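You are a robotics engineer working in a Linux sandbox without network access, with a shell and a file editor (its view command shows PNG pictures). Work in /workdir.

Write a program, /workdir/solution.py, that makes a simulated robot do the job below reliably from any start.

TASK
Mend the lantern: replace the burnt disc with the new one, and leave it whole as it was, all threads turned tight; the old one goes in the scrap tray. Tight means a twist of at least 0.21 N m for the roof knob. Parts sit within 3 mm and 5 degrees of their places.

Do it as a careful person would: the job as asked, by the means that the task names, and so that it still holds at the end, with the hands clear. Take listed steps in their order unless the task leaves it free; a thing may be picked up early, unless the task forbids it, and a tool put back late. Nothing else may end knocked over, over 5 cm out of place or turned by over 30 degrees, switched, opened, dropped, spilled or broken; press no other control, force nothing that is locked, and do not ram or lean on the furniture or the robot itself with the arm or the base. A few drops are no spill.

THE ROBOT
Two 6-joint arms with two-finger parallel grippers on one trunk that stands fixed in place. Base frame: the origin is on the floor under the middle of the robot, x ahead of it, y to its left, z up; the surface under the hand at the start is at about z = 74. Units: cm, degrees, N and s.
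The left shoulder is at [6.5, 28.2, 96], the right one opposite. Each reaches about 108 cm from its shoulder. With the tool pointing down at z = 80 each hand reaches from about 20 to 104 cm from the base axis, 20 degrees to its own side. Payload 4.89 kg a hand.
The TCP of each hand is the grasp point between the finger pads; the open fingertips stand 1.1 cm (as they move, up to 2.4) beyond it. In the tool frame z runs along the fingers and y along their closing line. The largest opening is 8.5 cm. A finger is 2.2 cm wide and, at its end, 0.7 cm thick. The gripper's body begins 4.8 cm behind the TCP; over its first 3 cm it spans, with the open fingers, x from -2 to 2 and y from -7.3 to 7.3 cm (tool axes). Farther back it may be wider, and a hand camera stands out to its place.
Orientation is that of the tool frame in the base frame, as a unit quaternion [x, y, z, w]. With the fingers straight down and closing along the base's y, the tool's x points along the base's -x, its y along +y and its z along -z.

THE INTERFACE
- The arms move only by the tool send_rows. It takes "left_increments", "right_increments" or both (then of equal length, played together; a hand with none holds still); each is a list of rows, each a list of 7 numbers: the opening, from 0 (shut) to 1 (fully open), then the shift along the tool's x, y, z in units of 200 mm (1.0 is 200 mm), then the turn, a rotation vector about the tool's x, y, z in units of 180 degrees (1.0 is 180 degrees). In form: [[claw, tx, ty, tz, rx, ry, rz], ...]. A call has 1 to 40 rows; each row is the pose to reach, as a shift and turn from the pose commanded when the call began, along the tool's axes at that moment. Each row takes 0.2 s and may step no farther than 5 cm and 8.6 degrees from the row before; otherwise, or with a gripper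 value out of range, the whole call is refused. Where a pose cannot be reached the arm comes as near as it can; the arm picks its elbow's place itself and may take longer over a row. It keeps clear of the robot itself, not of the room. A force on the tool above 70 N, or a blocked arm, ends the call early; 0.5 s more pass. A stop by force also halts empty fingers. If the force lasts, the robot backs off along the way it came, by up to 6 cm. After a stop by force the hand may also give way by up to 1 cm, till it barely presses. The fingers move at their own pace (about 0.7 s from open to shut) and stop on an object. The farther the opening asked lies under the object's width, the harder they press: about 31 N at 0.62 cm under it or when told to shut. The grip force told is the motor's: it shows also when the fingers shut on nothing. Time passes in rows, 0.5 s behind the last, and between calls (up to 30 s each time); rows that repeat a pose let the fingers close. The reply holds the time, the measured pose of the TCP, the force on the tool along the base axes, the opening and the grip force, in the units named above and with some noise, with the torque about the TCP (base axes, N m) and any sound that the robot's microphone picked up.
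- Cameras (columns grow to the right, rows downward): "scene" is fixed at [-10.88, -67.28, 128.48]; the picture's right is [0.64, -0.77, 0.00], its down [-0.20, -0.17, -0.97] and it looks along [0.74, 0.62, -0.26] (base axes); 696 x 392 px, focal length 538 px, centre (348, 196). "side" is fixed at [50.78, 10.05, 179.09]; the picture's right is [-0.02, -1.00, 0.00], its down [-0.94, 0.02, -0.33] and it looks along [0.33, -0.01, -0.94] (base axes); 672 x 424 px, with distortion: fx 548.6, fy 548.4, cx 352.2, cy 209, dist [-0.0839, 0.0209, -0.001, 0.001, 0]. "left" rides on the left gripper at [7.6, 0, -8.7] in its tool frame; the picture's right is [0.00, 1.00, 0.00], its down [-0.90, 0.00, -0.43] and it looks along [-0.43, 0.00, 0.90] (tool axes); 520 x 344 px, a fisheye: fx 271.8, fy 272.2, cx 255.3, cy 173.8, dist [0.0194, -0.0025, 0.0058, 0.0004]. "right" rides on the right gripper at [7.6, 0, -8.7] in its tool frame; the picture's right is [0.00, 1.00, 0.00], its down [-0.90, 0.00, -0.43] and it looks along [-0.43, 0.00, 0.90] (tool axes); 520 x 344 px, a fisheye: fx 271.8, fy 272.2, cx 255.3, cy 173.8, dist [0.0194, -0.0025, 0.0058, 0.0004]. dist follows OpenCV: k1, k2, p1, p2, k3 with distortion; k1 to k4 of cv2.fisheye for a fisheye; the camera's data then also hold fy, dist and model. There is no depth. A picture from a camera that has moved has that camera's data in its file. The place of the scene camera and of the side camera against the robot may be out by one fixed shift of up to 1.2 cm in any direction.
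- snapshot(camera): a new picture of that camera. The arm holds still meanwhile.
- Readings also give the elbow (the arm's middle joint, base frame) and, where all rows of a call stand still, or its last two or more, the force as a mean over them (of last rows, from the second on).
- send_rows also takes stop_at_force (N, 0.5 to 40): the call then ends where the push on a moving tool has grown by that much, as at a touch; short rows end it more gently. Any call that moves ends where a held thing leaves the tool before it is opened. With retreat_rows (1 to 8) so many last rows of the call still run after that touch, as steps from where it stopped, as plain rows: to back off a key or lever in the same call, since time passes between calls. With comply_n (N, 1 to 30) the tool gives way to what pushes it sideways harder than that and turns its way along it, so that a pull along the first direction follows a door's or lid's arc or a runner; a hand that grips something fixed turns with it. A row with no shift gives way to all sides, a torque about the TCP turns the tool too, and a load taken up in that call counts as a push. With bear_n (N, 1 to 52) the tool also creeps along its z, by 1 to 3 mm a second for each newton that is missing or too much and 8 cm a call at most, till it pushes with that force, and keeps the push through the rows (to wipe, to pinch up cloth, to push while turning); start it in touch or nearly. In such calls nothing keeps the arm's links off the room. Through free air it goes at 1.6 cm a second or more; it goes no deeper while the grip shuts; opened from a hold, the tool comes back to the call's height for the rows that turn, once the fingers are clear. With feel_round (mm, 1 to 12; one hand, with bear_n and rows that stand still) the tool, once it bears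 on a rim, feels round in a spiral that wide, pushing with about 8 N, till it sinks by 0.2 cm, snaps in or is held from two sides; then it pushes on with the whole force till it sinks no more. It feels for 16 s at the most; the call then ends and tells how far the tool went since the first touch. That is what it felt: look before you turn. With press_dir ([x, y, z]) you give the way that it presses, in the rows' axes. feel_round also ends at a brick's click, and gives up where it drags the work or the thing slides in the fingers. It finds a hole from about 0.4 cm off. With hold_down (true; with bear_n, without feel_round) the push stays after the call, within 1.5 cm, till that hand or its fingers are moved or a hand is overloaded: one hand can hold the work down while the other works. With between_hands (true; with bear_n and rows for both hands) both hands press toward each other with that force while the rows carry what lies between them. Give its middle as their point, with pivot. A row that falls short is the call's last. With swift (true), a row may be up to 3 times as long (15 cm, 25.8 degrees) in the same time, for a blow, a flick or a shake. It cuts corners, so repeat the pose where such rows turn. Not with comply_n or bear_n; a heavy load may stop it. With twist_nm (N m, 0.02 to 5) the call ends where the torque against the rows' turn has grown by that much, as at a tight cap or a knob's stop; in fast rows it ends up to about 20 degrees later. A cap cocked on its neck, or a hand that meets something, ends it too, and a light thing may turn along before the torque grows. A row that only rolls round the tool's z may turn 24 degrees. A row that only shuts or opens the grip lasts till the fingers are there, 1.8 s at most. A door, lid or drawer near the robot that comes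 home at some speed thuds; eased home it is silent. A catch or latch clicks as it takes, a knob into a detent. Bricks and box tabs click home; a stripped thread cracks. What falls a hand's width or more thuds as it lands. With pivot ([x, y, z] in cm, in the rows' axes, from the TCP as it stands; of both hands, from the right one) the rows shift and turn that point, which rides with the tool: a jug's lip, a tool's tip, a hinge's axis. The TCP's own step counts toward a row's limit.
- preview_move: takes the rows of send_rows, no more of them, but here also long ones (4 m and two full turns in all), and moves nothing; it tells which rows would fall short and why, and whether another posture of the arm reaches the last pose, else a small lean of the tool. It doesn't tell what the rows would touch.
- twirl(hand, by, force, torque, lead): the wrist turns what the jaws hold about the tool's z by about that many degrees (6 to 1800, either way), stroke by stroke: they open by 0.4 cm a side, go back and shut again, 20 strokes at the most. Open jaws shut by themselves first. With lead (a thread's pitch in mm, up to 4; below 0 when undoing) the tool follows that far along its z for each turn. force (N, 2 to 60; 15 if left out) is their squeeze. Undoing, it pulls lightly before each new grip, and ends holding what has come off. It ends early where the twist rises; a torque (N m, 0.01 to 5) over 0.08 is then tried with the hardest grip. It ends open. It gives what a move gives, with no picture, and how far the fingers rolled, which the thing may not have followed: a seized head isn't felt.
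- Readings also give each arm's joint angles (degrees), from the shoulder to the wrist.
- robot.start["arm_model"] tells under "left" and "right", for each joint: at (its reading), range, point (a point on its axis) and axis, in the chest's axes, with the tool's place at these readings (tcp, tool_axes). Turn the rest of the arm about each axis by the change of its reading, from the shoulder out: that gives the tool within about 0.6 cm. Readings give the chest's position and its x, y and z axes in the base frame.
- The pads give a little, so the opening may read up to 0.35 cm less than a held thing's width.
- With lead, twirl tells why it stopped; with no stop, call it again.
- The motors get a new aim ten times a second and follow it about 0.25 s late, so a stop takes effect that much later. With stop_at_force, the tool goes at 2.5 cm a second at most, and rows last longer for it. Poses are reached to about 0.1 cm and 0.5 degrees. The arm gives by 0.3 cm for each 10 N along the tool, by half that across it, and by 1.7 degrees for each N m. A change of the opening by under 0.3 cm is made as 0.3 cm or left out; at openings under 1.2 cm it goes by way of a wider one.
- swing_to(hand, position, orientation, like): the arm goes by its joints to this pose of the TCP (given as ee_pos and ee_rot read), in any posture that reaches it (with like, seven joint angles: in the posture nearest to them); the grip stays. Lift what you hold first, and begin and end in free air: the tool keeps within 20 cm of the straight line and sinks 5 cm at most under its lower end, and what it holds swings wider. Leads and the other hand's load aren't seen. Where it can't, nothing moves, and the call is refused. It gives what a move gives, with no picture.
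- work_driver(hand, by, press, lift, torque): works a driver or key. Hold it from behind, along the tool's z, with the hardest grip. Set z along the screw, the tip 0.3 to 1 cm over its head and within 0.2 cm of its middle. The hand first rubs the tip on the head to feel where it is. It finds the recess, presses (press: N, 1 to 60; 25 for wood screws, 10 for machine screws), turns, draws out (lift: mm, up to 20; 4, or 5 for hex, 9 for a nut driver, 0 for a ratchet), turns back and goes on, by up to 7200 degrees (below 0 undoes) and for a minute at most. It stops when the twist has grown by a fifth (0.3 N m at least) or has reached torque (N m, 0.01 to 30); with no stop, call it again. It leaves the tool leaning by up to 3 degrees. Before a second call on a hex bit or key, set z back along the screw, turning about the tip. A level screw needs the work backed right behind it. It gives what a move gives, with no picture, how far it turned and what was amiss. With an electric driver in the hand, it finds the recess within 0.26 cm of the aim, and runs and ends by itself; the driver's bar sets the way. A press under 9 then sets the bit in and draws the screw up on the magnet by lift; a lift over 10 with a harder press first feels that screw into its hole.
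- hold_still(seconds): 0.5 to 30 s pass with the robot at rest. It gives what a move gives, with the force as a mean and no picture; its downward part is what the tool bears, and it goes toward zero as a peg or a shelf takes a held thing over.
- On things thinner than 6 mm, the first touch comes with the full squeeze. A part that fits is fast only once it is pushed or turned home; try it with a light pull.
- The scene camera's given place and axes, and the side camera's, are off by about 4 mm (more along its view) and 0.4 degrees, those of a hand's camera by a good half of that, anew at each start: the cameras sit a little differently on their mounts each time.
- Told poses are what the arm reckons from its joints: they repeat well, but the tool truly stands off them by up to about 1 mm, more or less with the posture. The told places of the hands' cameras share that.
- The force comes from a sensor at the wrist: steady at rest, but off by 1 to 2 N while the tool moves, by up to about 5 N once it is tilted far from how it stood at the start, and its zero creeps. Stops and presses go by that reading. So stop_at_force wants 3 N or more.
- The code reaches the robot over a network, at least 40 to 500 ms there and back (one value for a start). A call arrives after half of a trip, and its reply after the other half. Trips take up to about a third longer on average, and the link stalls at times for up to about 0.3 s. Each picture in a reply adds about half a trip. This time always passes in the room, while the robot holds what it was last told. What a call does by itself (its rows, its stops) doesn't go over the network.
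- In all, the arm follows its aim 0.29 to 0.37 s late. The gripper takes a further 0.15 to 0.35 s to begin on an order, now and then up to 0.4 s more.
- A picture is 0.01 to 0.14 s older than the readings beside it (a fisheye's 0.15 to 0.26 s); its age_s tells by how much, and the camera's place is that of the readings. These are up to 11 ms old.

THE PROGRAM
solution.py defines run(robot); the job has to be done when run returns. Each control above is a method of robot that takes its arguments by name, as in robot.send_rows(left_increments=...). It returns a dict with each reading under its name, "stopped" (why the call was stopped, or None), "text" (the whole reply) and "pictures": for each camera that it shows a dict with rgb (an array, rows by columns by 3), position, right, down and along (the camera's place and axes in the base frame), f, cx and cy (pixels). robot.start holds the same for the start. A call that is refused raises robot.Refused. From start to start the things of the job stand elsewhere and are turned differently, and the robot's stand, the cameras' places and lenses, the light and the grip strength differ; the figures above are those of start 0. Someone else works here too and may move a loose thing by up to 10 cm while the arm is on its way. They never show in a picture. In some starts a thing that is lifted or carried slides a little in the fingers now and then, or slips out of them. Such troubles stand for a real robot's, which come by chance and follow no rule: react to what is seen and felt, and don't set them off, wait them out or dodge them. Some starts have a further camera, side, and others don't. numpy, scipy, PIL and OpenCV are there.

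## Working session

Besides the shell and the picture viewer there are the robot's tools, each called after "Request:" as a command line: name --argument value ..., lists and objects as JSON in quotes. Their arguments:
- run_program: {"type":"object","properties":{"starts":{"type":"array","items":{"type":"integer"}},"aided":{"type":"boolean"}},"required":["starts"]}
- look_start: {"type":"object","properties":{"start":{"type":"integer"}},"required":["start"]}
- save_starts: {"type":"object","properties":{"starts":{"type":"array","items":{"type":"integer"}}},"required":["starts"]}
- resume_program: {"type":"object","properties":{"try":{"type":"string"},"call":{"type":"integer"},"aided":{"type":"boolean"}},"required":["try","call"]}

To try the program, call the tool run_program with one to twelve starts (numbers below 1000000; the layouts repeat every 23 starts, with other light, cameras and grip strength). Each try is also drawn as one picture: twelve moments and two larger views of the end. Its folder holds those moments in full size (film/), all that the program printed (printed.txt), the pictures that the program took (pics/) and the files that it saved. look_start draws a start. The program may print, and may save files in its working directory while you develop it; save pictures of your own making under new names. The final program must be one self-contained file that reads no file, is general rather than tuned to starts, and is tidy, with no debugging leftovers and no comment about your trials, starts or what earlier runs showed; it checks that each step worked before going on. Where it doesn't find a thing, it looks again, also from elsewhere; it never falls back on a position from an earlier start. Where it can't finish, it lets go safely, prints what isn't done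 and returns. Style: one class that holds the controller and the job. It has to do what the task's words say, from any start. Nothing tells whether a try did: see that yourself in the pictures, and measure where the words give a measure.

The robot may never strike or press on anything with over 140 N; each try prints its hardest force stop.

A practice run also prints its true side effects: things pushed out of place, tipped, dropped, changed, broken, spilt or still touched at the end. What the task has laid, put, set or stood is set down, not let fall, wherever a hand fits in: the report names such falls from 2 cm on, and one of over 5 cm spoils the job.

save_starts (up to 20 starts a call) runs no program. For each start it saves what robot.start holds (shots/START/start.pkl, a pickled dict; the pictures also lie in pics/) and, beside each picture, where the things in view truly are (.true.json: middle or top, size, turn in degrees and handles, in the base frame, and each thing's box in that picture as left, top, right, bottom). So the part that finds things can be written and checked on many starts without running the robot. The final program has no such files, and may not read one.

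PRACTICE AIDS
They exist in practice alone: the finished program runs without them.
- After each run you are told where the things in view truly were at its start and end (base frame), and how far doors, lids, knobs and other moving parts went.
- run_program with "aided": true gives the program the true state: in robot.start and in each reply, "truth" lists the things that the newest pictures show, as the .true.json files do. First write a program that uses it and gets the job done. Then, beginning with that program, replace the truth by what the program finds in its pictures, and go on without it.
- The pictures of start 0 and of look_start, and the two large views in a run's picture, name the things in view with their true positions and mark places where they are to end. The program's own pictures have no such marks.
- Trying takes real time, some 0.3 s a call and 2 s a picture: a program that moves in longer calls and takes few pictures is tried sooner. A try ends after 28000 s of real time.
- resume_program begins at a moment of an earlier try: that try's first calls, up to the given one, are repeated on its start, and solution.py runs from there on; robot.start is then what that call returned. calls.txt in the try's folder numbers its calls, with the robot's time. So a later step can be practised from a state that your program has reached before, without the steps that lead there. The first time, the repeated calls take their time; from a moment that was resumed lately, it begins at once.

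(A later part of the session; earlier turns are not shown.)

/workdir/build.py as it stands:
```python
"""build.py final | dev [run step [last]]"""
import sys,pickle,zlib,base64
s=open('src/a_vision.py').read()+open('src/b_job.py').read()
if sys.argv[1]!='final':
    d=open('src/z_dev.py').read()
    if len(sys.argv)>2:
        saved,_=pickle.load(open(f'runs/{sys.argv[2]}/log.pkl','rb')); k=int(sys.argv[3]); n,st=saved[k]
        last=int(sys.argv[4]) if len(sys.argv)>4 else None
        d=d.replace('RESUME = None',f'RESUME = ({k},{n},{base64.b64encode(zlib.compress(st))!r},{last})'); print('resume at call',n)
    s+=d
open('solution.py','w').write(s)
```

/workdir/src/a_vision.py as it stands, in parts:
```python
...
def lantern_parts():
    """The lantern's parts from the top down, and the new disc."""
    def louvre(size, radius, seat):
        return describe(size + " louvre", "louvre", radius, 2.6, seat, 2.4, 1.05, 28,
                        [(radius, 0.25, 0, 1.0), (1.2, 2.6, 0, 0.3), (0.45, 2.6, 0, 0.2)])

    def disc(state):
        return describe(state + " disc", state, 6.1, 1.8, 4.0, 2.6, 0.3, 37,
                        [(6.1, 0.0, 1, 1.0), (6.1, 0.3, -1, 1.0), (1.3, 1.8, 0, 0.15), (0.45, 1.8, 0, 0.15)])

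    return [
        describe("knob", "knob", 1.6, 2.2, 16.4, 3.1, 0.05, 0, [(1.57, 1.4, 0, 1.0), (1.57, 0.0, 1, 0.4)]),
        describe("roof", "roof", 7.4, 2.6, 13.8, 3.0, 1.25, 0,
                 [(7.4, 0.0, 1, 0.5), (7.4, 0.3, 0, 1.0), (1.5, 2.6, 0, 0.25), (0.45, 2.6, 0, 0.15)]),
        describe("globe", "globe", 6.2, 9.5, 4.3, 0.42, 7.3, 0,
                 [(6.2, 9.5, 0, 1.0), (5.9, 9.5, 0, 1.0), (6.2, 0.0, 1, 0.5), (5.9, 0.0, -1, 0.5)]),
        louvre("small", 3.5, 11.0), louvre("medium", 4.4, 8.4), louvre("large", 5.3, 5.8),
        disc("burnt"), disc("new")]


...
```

```bash
cd /workdir && grep -v 'grip(.*) -> $' runs/010_start0/printed.txt | cut -c1-220 | head -190
```

```text
   2    5.5 survey() [left]
              search roof near [66.  48.  87.8] -> [85.7 25.2 87.7] [0.66] (0.8s)
              search knob near [85.7 25.2 90.3] -> [85.76 25.16 90.31] [0.9] (0.0s)
              search new disc near [66. 48. 74.] -> None  (0.4s)
              search new disc near [70. 14. 74.] -> [83.37  6.76 74.  ] [0.9] (0.4s)
  11   18.2 survey() -> rod [85.7 25.2 74. ] new [83.37  6.76 74.  ] tray [ 91.11 -13.29  74.  ] TRUE [83.5, 6.6] foot 74.0 zc-h/2 74.00 yaw -160.0 tilt 0
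  11   18.2 calibrate() [left]
              search roof near [85.7 25.2 87.8] -> [86.11 25.17 87.62] [0.75] (0.0s)
  19   32.4 calibrate() -> rod [86.   25.11 74.  ] mount [-0.1   0.13 -0.1   0.09 -0.01  0.08] TRUE [86.0, 25.0] foot 87.8 zc-h/2 87.80 yaw -90.0 tilt 0
  19   32.4 remove(knob) [left]
  19   32.4   unscrew() [left]
  19   32.4     take(knob, yaw-158/lean0) [left]
  22   43.6       probe([86.   25.11 92.98], 6) -> False at [85.99 25.09 93.06] F [-0.1, -0.1, 0.6] Tz 0.0 w 5.04
  23   45.1       grip(0) ->  at [85.97 25.14 93.06] F [-0.9, 0.2, 0.7] Tz 0.01 w 2.96
  24   49.0     roll(310.00, 0.11) -> False at [86.   25.16 93.12] F [0.7, -0.1, 0.6] Tz -0.01 w 2.96
  25   50.2     probe([86.   25.11 94.09], 5) -> True at [86.   25.16 93.12] F [0.3, 0.0, -1.2] Tz 0.02 w 2.96
  27   55.7     roll(-310.00) -> False at [86.01 25.14 93.1 ] F [0.2, -0.4, 0.2] Tz 0.01 w 4.6
  28   60.3     roll(310.00, 0.11) -> False at [86.01 25.14 93.22] F [0.0, -0.5, 0.7] Tz -0.01 w 2.96
  29   61.5     probe([86.   25.11 94.2 ], 5) -> True at [86.01 25.14 93.22] F [-0.2, -0.6, -1.2] Tz 0.01 w 2.96
  31   66.9     roll(-310.00) -> False at [86.03 25.11 93.23] F [-0.6, -0.1, 0.4] Tz -0.01 w 4.6
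  32   71.2     roll(310.00, 0.11) -> False at [86.04 25.15 93.35] F [0.1, -0.2, 0.2] Tz -0.03 w 2.96
  33   72.5     probe([86.   25.11 94.3 ], 5) -> True at [86.04 25.15 93.35] F [-0.5, -0.3, -1.5] Tz 0.01 w 2.96
  35   77.9     roll(-310.00) -> False at [86.02 25.14 93.34] F [0.1, -0.2, 0.5] Tz -0.01 w 4.6
  36   82.2     roll(310.00, 0.11) -> False at [86.   25.16 93.48] F [0.2, -0.1, 2.6] Tz -0.04 w 2.96
  37   83.6     probe([86.   25.11 94.41], 5) -> True at [86.   25.16 93.48] F [-0.3, 0.1, -1.6] Tz -0.01 w 2.96
  39   89.0     roll(-310.00) -> False at [86.   25.14 93.42] F [0.4, -0.6, -0.1] Tz -0.01 w 4.6
  40   93.4     roll(310.00, 0.11) -> False at [86.   25.13 93.55] F [-0.1, -0.4, 0.7] Tz -0.02 w 2.96
  41   94.5     probe([86.   25.11 94.52], 5) -> True at [86.   25.13 93.55] F [-0.3, -0.2, -1.9] Tz 0.02 w 2.96
  43  100.0     roll(-310.00) -> False at [86.   25.11 93.51] F [0.0, -0.4, 0.1] Tz 0.0 w 4.6
  44  104.3     roll(310.00, 0.11) -> False at [85.98 25.16 93.63] F [0.0, -0.5, 0.2] Tz -0.04 w 2.96
  45  105.5     probe([86.   25.11 94.63], 5) -> True at [85.98 25.16 93.63] F [-0.7, -0.5, -1.7] Tz 0.0 w 2.96
  47  111.2     roll(-310.00) -> False at [85.97 25.14 93.68] F [0.5, -0.3, 0.2] Tz 0.0 w 4.6
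  48  115.8     roll(310.00, 0.11) -> False at [86.02 25.16 93.79] F [0.1, -0.6, 0.5] Tz -0.01 w 2.96
  49  117.3     probe([86.   25.11 94.73], 5) -> False at [86.02 25.16 94.72] F [0.3, -0.4, -0.8] Tz -0.01 w 2.96
  50  119.4     probe([86.   25.11 96.28], 15) -> False at [86.03 25.16 96.28] F [0.1, -0.5, -0.4] Tz -0.04 w 2.96
  51  122.0     roll(-155.00) -> False at [86.04 25.14 96.3 ] F [-0.2, -0.8, -0.7] Tz -0.01 w 2.96
  51  122.0   park([76.   49.11 74.  ]) [left]
  53  125.9     align([76.  49.  76.5], yaw-3/lean0) -> foot [76.26 48.98 76.19] d_offset [-0.28 -0.    0.34] up [2.17 0.1 ] TRUE [76.0, 48.9] foot 76.5 zc-h/2 76.50 yaw 156.0 tilt 0
  54  129.3       probe([75.72 49.01 76.22], 4) -> True at [75.73 49.06 76.63] F [0.5, -0.1, 0.7] Tz 0.0 w 2.96
  54  129.3     lower([76. 49. 74.]) -> -0.29 at [75.73 49.06 76.63] F [0.5, -0.1, 0.7] Tz 0.0 w 2.96
  56  132.4 remove(roof) [left]
  56  132.4   take(roof, yaw-3/lean0) [left]
  59  141.7     probe([86.   25.11 91.58], 6) -> False at [86.01 25.12 91.57] F [0.1, -0.3, 0.5] Tz -0.02 w 4.81
  60  143.9     grip(0) ->  at [86.01 25.11 91.57] F [0.2, -0.4, 0.3] Tz 0.0 w 2.99
  61  149.4     probe([86.   25.11 97.48], 15) -> False at [86.05 25.13 97.47] F [-0.3, 0.1, -2.3] Tz -0.03 w 2.99
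  61  149.4   park([76.   49.11 74.  ]) [left]
  63  153.6     align([90.  50.  76.5], yaw-3/lean0) -> foot [90.06 50.1  76.6 ] d_offset [-0.01  0.   -0.05] up [-0.16  0.04] TRUE [90.1, 49.9] foot 76.6 zc-h/2 76.60 yaw -90.0 tilt 0
  64  157.1       probe([89.99 50.   77.03], 4) -> True at [90.02 50.06 77.76] F [-0.1, -0.4, -0.8] Tz 0.0 w 2.99
  64  157.1     lower([90. 50. 74.]) -> 0.03 at [90.02 50.06 77.76] F [-0.1, -0.4, -0.8] Tz 0.0 w 2.99
  66  159.7 remove(globe) [left]
  66  159.7   take(globe, yaw87/lean0) [left]
  69  172.1     probe([80.   25.37 88.13], 6) -> False at [80.05 25.32 88.12] F [0.2, -0.6, -0.1] Tz 0.0 w 2.03
  70  173.5     grip(0) ->  at [80.04 25.32 88.12] F [0.1, -0.7, 0.1] Tz 0.0 w 0.44
  71  182.0     probe([ 80.    25.37 103.53], 15) -> False at [ 80.07  25.32 103.51] F [0.8, -0.1, -1.3] Tz -0.02 w 0.44
  71  182.0   park([76.   49.11 74.  ]) [left]
  73  186.2     align([66.  41.  76.5], yaw87/lean0) -> foot [65.95 40.88 76.42] d_offset [-0.    0.09  0.03] up [0.58 0.31] TRUE [66.0, 40.8] foot 76.4 zc-h/2 76.45 yaw -91.0 tilt 0
  74  189.5       probe([60.1  41.25 83.17], 4) -> True at [60.08 41.31 83.8 ] F [0.3, -0.2, 0.5] Tz -0.01 w 0.44
  74  189.5     lower([66. 41. 74.]) -> -0.06 at [60.08 41.31 83.8 ] F [0.3, -0.2, 0.5] Tz -0.01 w 0.44
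  76  192.1 remove(small louvre) [left]
  76  192.1   take(small louvre, yaw-3/lean28) [left]
  79  203.6     probe([85.25 25.14 88.82], 6) -> False at [85.21 25.13 88.8 ] F [-0.3, 0.3, 0.7] Tz -0.04 w 4.29
  80  205.6     grip(0) ->  at [85.21 25.13 88.8 ] F [-0.5, 0.3, 1.1] Tz -0.06 w 2.39
  81  213.3     probe([85.25 25.14 97.52], 15) -> False at [85.23 25.14 97.55] F [0.6, -0.1, -0.2] Tz -0.02 w 2.39
  81  213.3   park([76.   49.11 74.  ]) [left]
  83  218.1     align([74.  59.  76.5], yaw-3/lean28) -> foot [74.03 59.06 76.61] d_offset [-0.02  0.   -0.03] up [ 0.36 -0.29] TRUE [74.2, 58.9] foot 76.5 zc-h/2 76.60 yaw -90.0 tilt 0
  84  221.6       probe([73.26 59.03 77.08], 4) -> True at [73.27 59.04 77.82] F [0.5, -0.2, 1.2] Tz 0.03 w 2.39
  84  221.6     lower([74. 59. 74.]) -> 0.04 at [73.27 59.04 77.82] F [0.5, -0.2, 1.2] Tz 0.03 w 2.39
  86  224.2 remove(medium louvre) [left]
  86  224.2   take(medium louvre, yaw-3/lean28) [left]
  89  238.5     probe([85.25 25.14 86.22], 6) -> False at [85.3  25.16 86.21] F [0.5, 0.0, 1.4] Tz -0.01 w 4.39
  90  240.7     grip(0) ->  at [85.3  25.16 86.21] F [0.5, 0.2, 1.4] Tz -0.02 w 2.39
  91  249.2     probe([85.25 25.14 97.52], 15) -> False at [85.28 25.16 97.51] F [0.5, 0.3, -0.9] Tz -0.04 w 2.39
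  91  249.2   park([76.   49.11 74.  ]) [left]
  93  254.2     align([61.  56.  76.5], yaw-3/lean28) -> foot [60.93 55.96 76.44] d_offset [ 0.02  0.   -0.1 ] up [-0.52  0.1 ] TRUE [61.0, 55.9] foot 76.4 zc-h/2 76.40 yaw -90.0 tilt 0
  94  257.5       probe([60.32 56.03 77.04], 4) -> True at [60.27 56.   77.81] F [0.3, -0.5, 1.5] Tz 0.03 w 2.39
  94  257.5     lower([61. 56. 74.]) -> 0.07 at [60.27 56.   77.81] F [0.3, -0.5, 1.5] Tz 0.03 w 2.39
  96  260.2 remove(large louvre) [left]
  96  260.2   take(large louvre, yaw-3/lean28) [left]
  99  274.7     probe([85.25 25.14 83.62], 6) -> False at [85.28 25.15 83.65] F [0.5, -0.2, 0.6] Tz -0.01 w 4.39
 100  276.7     grip(0) ->  at [85.27 25.15 83.65] F [0.6, -0.2, 1.1] Tz 0.01 w 2.39
 101  285.2     probe([85.25 25.14 97.52], 15) -> False at [85.32 25.17 97.57] F [0.5, -0.3, -0.5] Tz -0.01 w 2.39
 101  285.2   park([76.   49.11 74.  ]) [left]
 103  290.8     align([67.  71.  76.5], yaw-3/lean28) -> foot [66.79 70.92 76.42] d_offset [ 0.06 -0.01 -0.01] up [0.1  0.14] TRUE [66.9, 70.8] foot 76.4 zc-h/2 76.40 yaw -90.0 tilt 0
 104  294.1       probe([66.32 71.04 77.14], 4) -> True at [66.27 71.08 77.86] F [-0.2, -0.1, 2.1] Tz 0.0 w 2.39
 104  294.1     lower([67. 71. 74.]) -> 0.02 at [66.27 71.08 77.86] F [-0.2, -0.1, 2.1] Tz 0.0 w 2.39
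 106  296.8 remove(burnt disc) [left]
 106  296.8   take(burnt disc, yaw-3/lean37) [left]
 109  311.0     probe([85.   25.15 81.01], 6) -> False at [85.1  25.18 80.99] F [0.9, -0.7, 0.7] Tz 0.04 w 4.52
 110  312.3     grip(0) ->  at [85.1  25.18 80.99] F [0.9, -0.6, 0.9] Tz 0.06 w 2.6
 111  320.9     probe([85.   25.15 96.71], 15) -> False at [85.11 25.18 96.66] F [0.5, -0.3, -0.6] Tz 0.01 w 2.6
 111  320.9   park([66.  0. 74.]) [left]
 113  325.5     align([66.   0.  76.5], yaw-3/lean37) -> foot [66.02  0.04 76.53] d_offset [ 0.08 -0.   -0.13] up [0.14 0.18] TRUE [66.0, -0.1] foot 76.5 zc-h/2 76.50 yaw -90.0 tilt 0
 114  328.8       probe([65.14  0.05 76.26], 4) -> True at [65.14  0.07 76.99] F [0.6, 0.6, 0.0] Tz -0.05 w 2.6
 114  328.8     lower([66.  0. 74.]) -> 0.03 at [65.14  0.07 76.99] F [0.6, 0.6, 0.0] Tz -0.05 w 2.6
 116  331.4 install(new disc) [left]
 116  331.4   fetch(left, new disc, 37) [left]
 116  331.4     find(new disc) [left]
                  search new disc near [83.37  6.76 74.  ] -> [83.52  6.66 74.12] [0.93] (0.6s)
 119  335.9     find(new disc) -> [83.52  6.66 74.  ] mounted False TRUE [83.5, 6.6] foot 74.0 zc-h/2 74.00 yaw -160.0 tilt 0
 119  335.9     take(new disc, yaw-3/lean37) [left]
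                  search new disc near [83.52  6.66 74.  ] -> [83.53  6.71 74.04] [0.97] (0.0s)
 123  345.2       probe([82.53  6.75 77.01], 6) -> False at [82.62  6.75 76.99] F [0.8, -0.4, 0.6] Tz 0.01 w 4.52
 124  347.4       grip(0) ->  at [82.61  6.75 76.98] F [0.5, -0.6, 1.0] Tz 0.03 w 2.39
 125  350.5       probe([82.53  6.75 80.01], 15) -> False at [82.56  6.71 79.99] F [0.5, 0.2, -0.5] Tz -0.05 w 2.39
 127  354.3   align([86.   25.11 93.6 ], yaw-3/lean37) -> foot [85.93 25.11 93.63] d_offset [ 0.06 -0.   -0.11] up [-0.09  0.08] TRUE [85.9, 25.0] foot 93.6 zc-h/2 93.60 yaw -160.0 tilt 0
 128  362.9     probe([85.12 25.14 80.26], 5) -> True at [85.17 25.15 81.  ] F [0.7, -0.8, 0.9] Tz 0.03 w 2.39
 128  362.9   lower([86.   25.11 78.  ], 5) -> 0.04 at [85.17 25.15 81.  ] F [0.7, -0.8, 0.9] Tz 0.03 w 2.39
 131  366.4   check_seat(new disc) -> [ 0.07 -0.03  0.08 -0.03 -0.18] TRUE [86.0, 25.0] foot 78.0 zc-h/2 78.00 yaw -160.0 tilt 0
 131  366.4 install(large louvre) [left]
 131  366.4   fetch(left, large louvre, 28) [left]
 131  366.4     find(large louvre) [left]
                  search large louvre near [66.96 71.04 74.  ] -> [67.03 70.96 74.  ] [0.91] (0.3s)
 134  372.4     find(large louvre) -> [67.03 70.96 74.  ] mounted False TRUE [67.1, 70.9] foot 74.0 zc-h/2 74.00 yaw -90.0 tilt 0
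 134  372.4     take(large louvre, yaw-3/lean28) [left]
                  search large louvre near [67.03 70.96 74.  ] -> [67.01 71.   74.01] [0.95] (0.0s)
 138  381.4       probe([66.26 71.04 77.82], 6) -> False at [66.28 71.02 77.75] F [1.3, 0.1, 1.4] Tz -0.03 w 4.32
 139  383.4       grip(0) ->  at [66.28 71.01 77.75] F [1.0, -0.4, 0.9] Tz 0.0 w 2.39
 140  386.6       probe([66.26 71.04 80.82], 15) -> False at [66.25 71.08 80.78] F [0.3, -0.4, 0.2] Tz 0.02 w 2.39
 142  392.2   align([86.   25.11 93.6 ], yaw-3/lean28) -> foot [85.96 25.1  93.68] d_offset [-0.02  0.   -0.09] up [-0.62  0.17] TRUE [86.0, 25.0] foot 93.6 zc-h/2 93.70 yaw -90.0 tilt 0
 143  400.8     probe([85.27 25.14 82.82], 5) -> True at [85.33 25.15 83.54] F [0.7, -0.3, 2.2] Tz 0.02 w 2.39
 143  400.8   lower([86.   25.11 79.8 ], 5) -> 0.02 at [85.33 25.15 83.54] F [0.7, -0.3, 2.2] Tz 0.02 w 2.39
 146  404.1   check_seat(large louvre) -> [ 0.01 -0.03  0.06  0.09  0.36] TRUE [86.1, 25.0] foot 79.8 zc-h/2 79.80 yaw -90.0 tilt 0
 146  404.1 install(medium louvre) [left]
 146  404.1   fetch(left, medium louvre, 28) [left]
 146  404.1     find(medium louvre) [left]
                  search medium louvre near [60.95 55.97 74.  ] -> [60.98 55.9  74.03] [0.9] (0.3s)
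 149  409.7     find(medium louvre) -> [60.98 55.9  74.  ] mounted False TRUE [61.0, 55.9] foot 74.0 zc-h/2 74.00 yaw -90.0 tilt 0
 149  409.7     take(medium louvre, yaw-3/lean28) [left]
                  search medium louvre near [60.98 55.9  74.  ] -> [60.99 55.91 74.  ] [0.97] (0.0s)
 153  419.4       probe([60.25 55.95 77.82], 6) -> False at [60.22 55.99 77.77] F [0.2, -0.7, 1.2] Tz 0.03 w 4.32
 154  420.9       grip(0) ->  at [60.21 55.99 77.8 ] F [0.6, -0.4, 0.9] Tz 0.02 w 2.39
 155  424.0       probe([60.25 55.95 80.82], 15) -> False at [60.23 55.97 80.8 ] F [0.6, -0.2, -0.3] Tz -0.01 w 2.39
 157  429.0   align([86.   25.11 93.6 ], yaw-3/lean28) -> foot [86.06 25.04 93.54] d_offset [-0.07 -0.   -0.05] up [-0.29  0.17] TRUE [86.1, 24.9] foot 93.5 zc-h/2 93.50 yaw -90.0 tilt 0
 158  437.5     probe([85.22 25.14 85.45], 5) -> True at [85.28 25.23 86.19] F [0.1, -0.3, 1.5] Tz 0.02 w 2.39
 158  437.5   lower([86.   25.11 82.4 ], 5) -> 0.04 at [85.28 25.23 86.19] F [0.1, -0.3, 1.5] Tz 0.02 w 2.39
 161  440.8   check_seat(medium louvre) -> [ 0.1   0.05 -0.01 -0.13  0.19] TRUE [86.1, 25.1] foot 82.4 zc-h/2 82.40 yaw -90.0 tilt 0
 161  440.8 install(small louvre) [left]
 161  440.8   fetch(left, small louvre, 28) [left]
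 161  440.8     find(small louvre) [left]
                  search small louvre near [74.01 59.01 74.  ] -> [74.07 58.95 74.03] [0.86] (0.3s)
 164  446.0     find(small louvre) -> [74.07 58.95 74.  ] mounted False TRUE [74.1, 58.9] foot 74.0 zc-h/2 74.00 yaw -90.0 tilt 0
 164  446.0     take(small louvre, yaw-3/lean28) [left]
                  search small louvre near [74.07 58.95 74.  ] -> [74.08 58.96 74.03] [0.9] (0.0s)
 168  455.6       probe([73.34 59.   77.82], 6) -> False at [73.33 59.04 77.87] F [0.3, -0.1, 0.5] Tz 0.0 w 4.32
 169  457.6       grip(0) ->  at [73.32 59.04 77.86] F [0.2, 0.2, 0.6] Tz -0.01 w 2.39
 170  460.8       probe([73.34 59.   80.82], 15) -> False at [73.35 59.02 80.83] F [0.3, -0.9, -0.3] Tz 0.04 w 2.39
 172  465.4   align([86.   25.11 93.6 ], yaw-3/lean28) -> foot [85.87 25.04 93.58] d_offset [ 0.07 -0.   -0.07] up [0.59 0.23] TRUE [86.0, 24.9] foot 93.5 zc-h/2 93.50 yaw -90.0 tilt 0
 173  473.7     probe([85.35 25.14 88.09], 5) -> True at [85.32 25.18 88.86] F [0.7, 0.0, 1.1] Tz 0.0 w 2.39
 173  473.7   lower([86.   25.11 85.  ], 5) -> 0.07 at [85.32 25.18 88.86] F [0.7, 0.0, 1.1] Tz 0.0 w 2.39
 176  476.6   check_seat(small louvre) -> [ 0.11 -0.01 -0.    0.02  0.28] TRUE [86.1, 25.0] foot 85.0 zc-h/2 85.00 yaw -90.0 tilt 0
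 176  476.6 install(globe) [left]
 176  476.6   fetch(left, globe, 0) [left]
 176  476.6     find(globe) [left]
                  search globe near [66.   41.08 74.  ] -> [66.1  41.01 73.91] [0.71] (0.6s)
 179  481.2     find(globe) -> [66.1  41.01 74.  ] mounted False TRUE [66.1, 41.0] foot 74.0 zc-h/2 73.95 yaw -91.0 tilt 0
 179  481.2     take(globe, yaw87/lean0) [left]
                  search globe near [66.1  41.01 74.  ] -> [66.09 41.08 73.93] [0.8] (0.0s)
 183  491.6       probe([60.09 41.35 83.83], 6) -> False at [60.08 41.37 83.83] F [0.1, -0.3, 1.3] Tz 0.02 w 2.08
 184  492.9       grip(0) ->  at [60.07 41.37 83.83] F [-0.1, -0.4, 1.1] Tz -0.02 w 0.44
 185  496.0       probe([60.09 41.35 86.83], 15) -> False at [60.04 41.37 86.81] F [0.3, -0.8, -0.7] Tz -0.02 w 0.44
 187  500.2   align([86.   25.11 93.6 ], yaw87/lean0) -> foot [85.89 25.07 93.49] d_offset [-0.02  0.07  0.05] up [0.52 0.17] TRUE [85.9, 24.9] foot 93.5 zc-h/2 93.55 yaw -90.0 tilt 0
 188  509.0     probe([80.08 25.35 87.49], 5) -> True at [80.1  25.37 88.14] F [0.4, -0.8, 0.5] Tz 0.02 w 0.44
 188  509.0   lower([86.   25.11 78.3 ], 5) -> -0.04 at [80.1  25.37 88.14] F [0.4, -0.8, 0.5] Tz 0.02 w 0.44
 191  511.8   check_seat(globe) -> [ 0.16  0.08 -0.12  0.29 -0.13] TRUE [86.1, 25.0] foot 78.3 zc-h/2 78.25 yaw -90.0 tilt 0
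 191  511.8 install(roof) [left]
 191  511.8   fetch(left, roof, 0) [left]
 191  511.8     find(roof) [left]
                  search roof near [90.04 50.06 74.  ] -> [90.09 50.03 73.69] [0.92] (0.5s)
 194  516.6     find(roof) -> [90.09 50.03 74.  ] mounted False TRUE [90.1, 49.9] foot 74.0 zc-h/2 74.00 yaw -90.0 tilt 0
 194  516.6     take(roof, yaw-3/lean0) [left]
                  search roof near [90.09 50.03 74.  ] -> [90.03 50.04 74.02] [0.85] (0.0s)
 198  525.9       probe([90.03 50.04 77.78], 6) -> False at [90.   50.08 77.74] F [0.1, -0.2, 0.6] Tz 0.02 w 4.91
 199  527.2       grip(0) ->  at [90.   50.07 77.76] F [0.1, -0.1, 0.6] Tz 0.01 w 2.99
 200  530.3       probe([90.03 50.04 80.78], 15) -> False at [90.   50.06 80.76] F [0.1, -0.9, -2.0] Tz -0.01 w 2.99
 202  534.5   align([86.   25.11 93.6 ], yaw-3/lean0) -> foot [86.23 25.13 93.51] d_offset [-0.26 -0.    0.1 ] up [-2.13  0.32] TRUE [86.0, 25.0] foot 93.6 zc-h/2 93.60 yaw -90.0 tilt 0
 203  539.0     probe([85.74 25.12 90.98], 5) -> True at [85.86 25.14 93.57] F [0.8, -0.2, -0.7] Tz 0.0 w 2.99
 203  539.0   lower([86.   25.11 87.8 ], 5) -> 1.89 at [85.86 25.14 93.57] F [0.8, -0.2, -0.7] Tz 0.0 w 2.99
      !204 send_rows stopped in row 3 (left hand): it sank and bears again, or is held from two sides; the commanded pose is now the measured one ['the left tool went since the first touch: [0.09, -0.07, -2.03]']
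 204  544.4   feel() -> None at [85.96 25.07 91.55] F [0.2, 0.1, -0.9] Tz 0.02 w 2.99
 205  545.6     probe([85.96 25.07 90.98], 5) -> True at [85.97 25.08 91.55] F [0.0, -0.2, -0.9] Tz 0.01 w 2.99
 205  545.6   lower([86.2  25.07 87.8 ], 5) -> -0.13 at [85.97 25.08 91.55] F [0.0, -0.2, -0.9] Tz 0.01 w 2.99
 208  548.3   check_seat(roof) -> [ 0.19 -0.06 -0.28 -0.4  -1.53] TRUE [86.0, 24.9] foot 87.8 zc-h/2 87.80 yaw -90.0 tilt 0
 208  548.3 install(knob) [left]
 208  548.3   fetch(left, knob, 0) [left]
 208  548.3     find(knob) [left]
                  search knob near [76.01 49.04 74.  ] -> [75.74 49.01 74.03] [0.95] (0.2s)
 211  552.7     find(knob) -> [75.74 49.01 74.  ] mounted False TRUE [75.7, 48.9] foot 74.0 zc-h/2 74.00 yaw 156.0 tilt 0
 211  552.7     take(knob, yaw-3/lean0) [left]
                  search knob near [75.74 49.01 74.  ] -> [75.7  49.02 74.02] [0.9] (0.0s)
 215  561.6       probe([75.7  49.02 76.58], 6) -> False at [75.71 48.97 76.54] F [0.5, -0.3, 0.9] Tz 0.02 w 5.04
```

View /workdir/runs/010_start0/film.png

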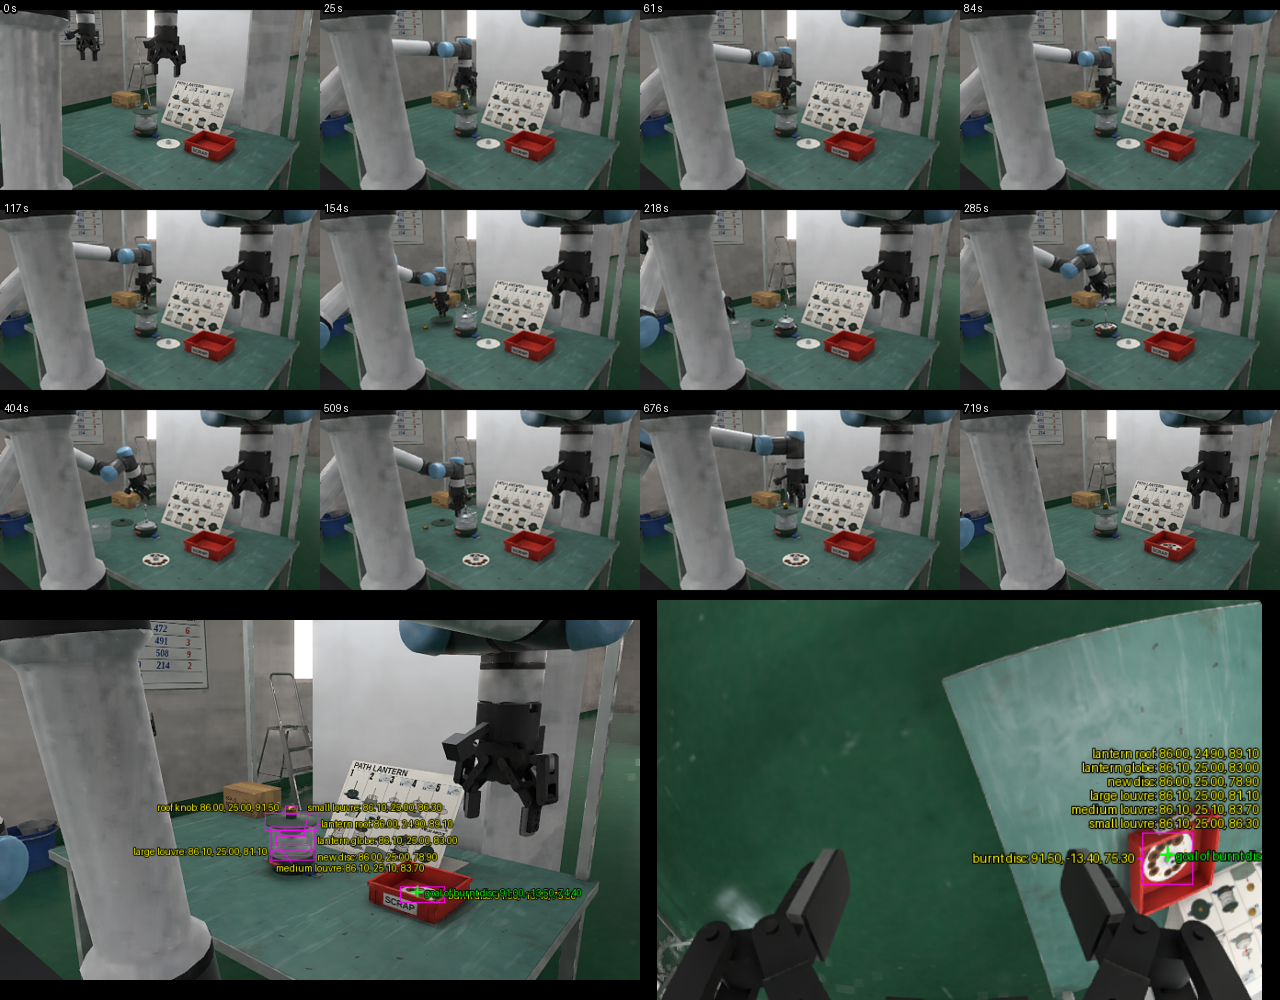

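```bash
cd /workdir && grep -v 'grip(.*) -> $' runs/010_start0/printed.txt | cut -c1-220 | sed -n 191,215p; ls runs/010_start0 runs/010_start0/pics | head -30 | tr '\n' ' '; sed -i 's/return describe(state + " disc", state, 6.1, 1.8, 4.0, 2.6, 0.3, 37,/return describe(state + " disc", state, 6.1, 1.8, 4.0, 2 * hub, 0.3, 37,/; s/def disc(state):/def disc(state, hub):/; s/(6.1, 0.3, -1, 1.0), (1.3, 1.8, 0, 0.15)/(6.1, 0.3, -1, 1.0), (hub, 1.8, 0, 0.15)/; s/disc("burnt"), disc("new")/disc("burnt", 1.3), disc("new", 1.2)/' src/a_vision.py && python3 build.py dev
```

```text
 216  563.9       grip(0) ->  at [75.73 48.99 76.55] F [0.2, -0.5, 0.7] Tz 0.02 w 2.96
 217  567.0       probe([75.7  49.02 79.58], 15) -> False at [75.74 49.01 79.57] F [0.4, -0.4, -1.0] Tz 0.0 w 2.96
 217  567.0   screw() [left]
 219  573.2     align([86.   25.11 93.6 ], yaw152/lean0) -> foot [86.04 25.09 93.64] d_offset [ 0.04  0.   -0.03] up [ 0.87 -0.23] TRUE [86.0, 25.0] foot 93.6 zc-h/2 93.60 yaw -50.0 tilt 1
 220  576.4       probe([85.96 25.13 93.05], 4) -> True at [85.97 25.16 93.69] F [-0.3, -0.5, 1.2] Tz 0.02 w 2.96
 220  576.4     lower([86.   25.11 91.2 ]) -> -0.06 at [85.97 25.16 93.69] F [-0.3, -0.5, 1.2] Tz 0.02 w 2.96
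 221  580.6     roll(-310.00) -> False at [85.97 25.13 93.56] F [1.4, 0.0, 3.3] Tz 0.04 w 2.96
 222  581.9     probe([85.97 25.13 94.56], 5) -> True at [85.97 25.13 93.56] F [-0.1, -0.1, -0.9] Tz 0.02 w 2.96
 224  587.6     roll(310.00) -> False at [85.98 25.13 93.56] F [0.3, -0.3, 0.4] Tz -0.01 w 4.6
 225  592.9     roll(-310.00, -0.11) -> False at [86.   25.14 93.47] F [0.6, 0.0, 1.0] Tz 0.0 w 2.96
 226  597.3     roll(310.00) -> False at [85.98 25.14 93.48] F [0.2, -0.1, 0.1] Tz 0.02 w 4.6
 227  602.4     roll(-310.00, -0.11) -> False at [85.99 25.15 93.38] F [0.0, 0.4, 0.2] Tz 0.03 w 2.96
 228  606.7     roll(310.00) -> False at [85.99 25.15 93.37] F [0.9, -0.5, 0.3] Tz 0.01 w 4.6
 229  611.1     roll(-310.00, -0.11) -> False at [86.   25.14 93.26] F [0.6, 0.1, 0.1] Tz 0.01 w 2.96
 230  615.4     roll(310.00) -> False at [85.97 25.16 93.25] F [-0.3, -0.2, 0.5] Tz -0.01 w 4.6
 231  621.1     roll(-310.00, -0.11) -> False at [85.99 25.14 93.18] F [0.2, 0.3, 0.3] Tz 0.0 w 2.96
 232  625.7     roll(310.00) -> False at [85.98 25.16 93.17] F [-0.1, 0.4, 0.7] Tz -0.01 w 4.6
 233  632.0     roll(-310.00, -0.11) -> False at [86.04 25.15 93.06] F [3.3, 1.6, 0.9] Tz 0.03 w 2.96
 234  636.4     roll(310.00) -> False at [85.99 25.17 93.05] F [0.3, -0.3, 0.2] Tz 0.0 w 4.6
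      !235 send_rows stopped in row 16 (left hand): the torque grew by the amount asked; the commanded pose is now the measured one []
 235  641.4     roll(-310.00, -0.11) -> True at [86.   25.13 92.96] F [0.6, -0.3, -0.1] Tz -0.12 w 2.96
      !236 twirl the twist at the wrist rose to the torque asked for ['fingers rolled: 8.0', 'strokes: 2', 'stopped: the twist at the wrist rose to the torque asked for']
 236  664.6   tighten() -> None at [85.98 25.12 92.97] F [0.2, 0.0, 0.0] Tz -0.01 w 4.47
 239  667.5   check_seat(knob) -> [-0.01 -0.01  0.05  0.05 -0.29] TRUE [86.0, 25.0] foot 90.4 zc-h/2 90.40 yaw -72.0 tilt 0
 239  667.5 scrap(burnt disc) [left]
runs/010_start0: calls.txt film film.png log.pkl pics printed.txt solution.py  runs/010_start0/pics: 000_left.json 000_left.png 000_right.json 000_right.png 000_scene.json 000_scene.png 000_side.json 000_side.png 006_left.json 006_left.png 010_left.json 010_left.png 014_left.json 014_left.png 016_left.json 016_left.png 019_left.json 019_left.png 022_left.json 022_left.png 
```

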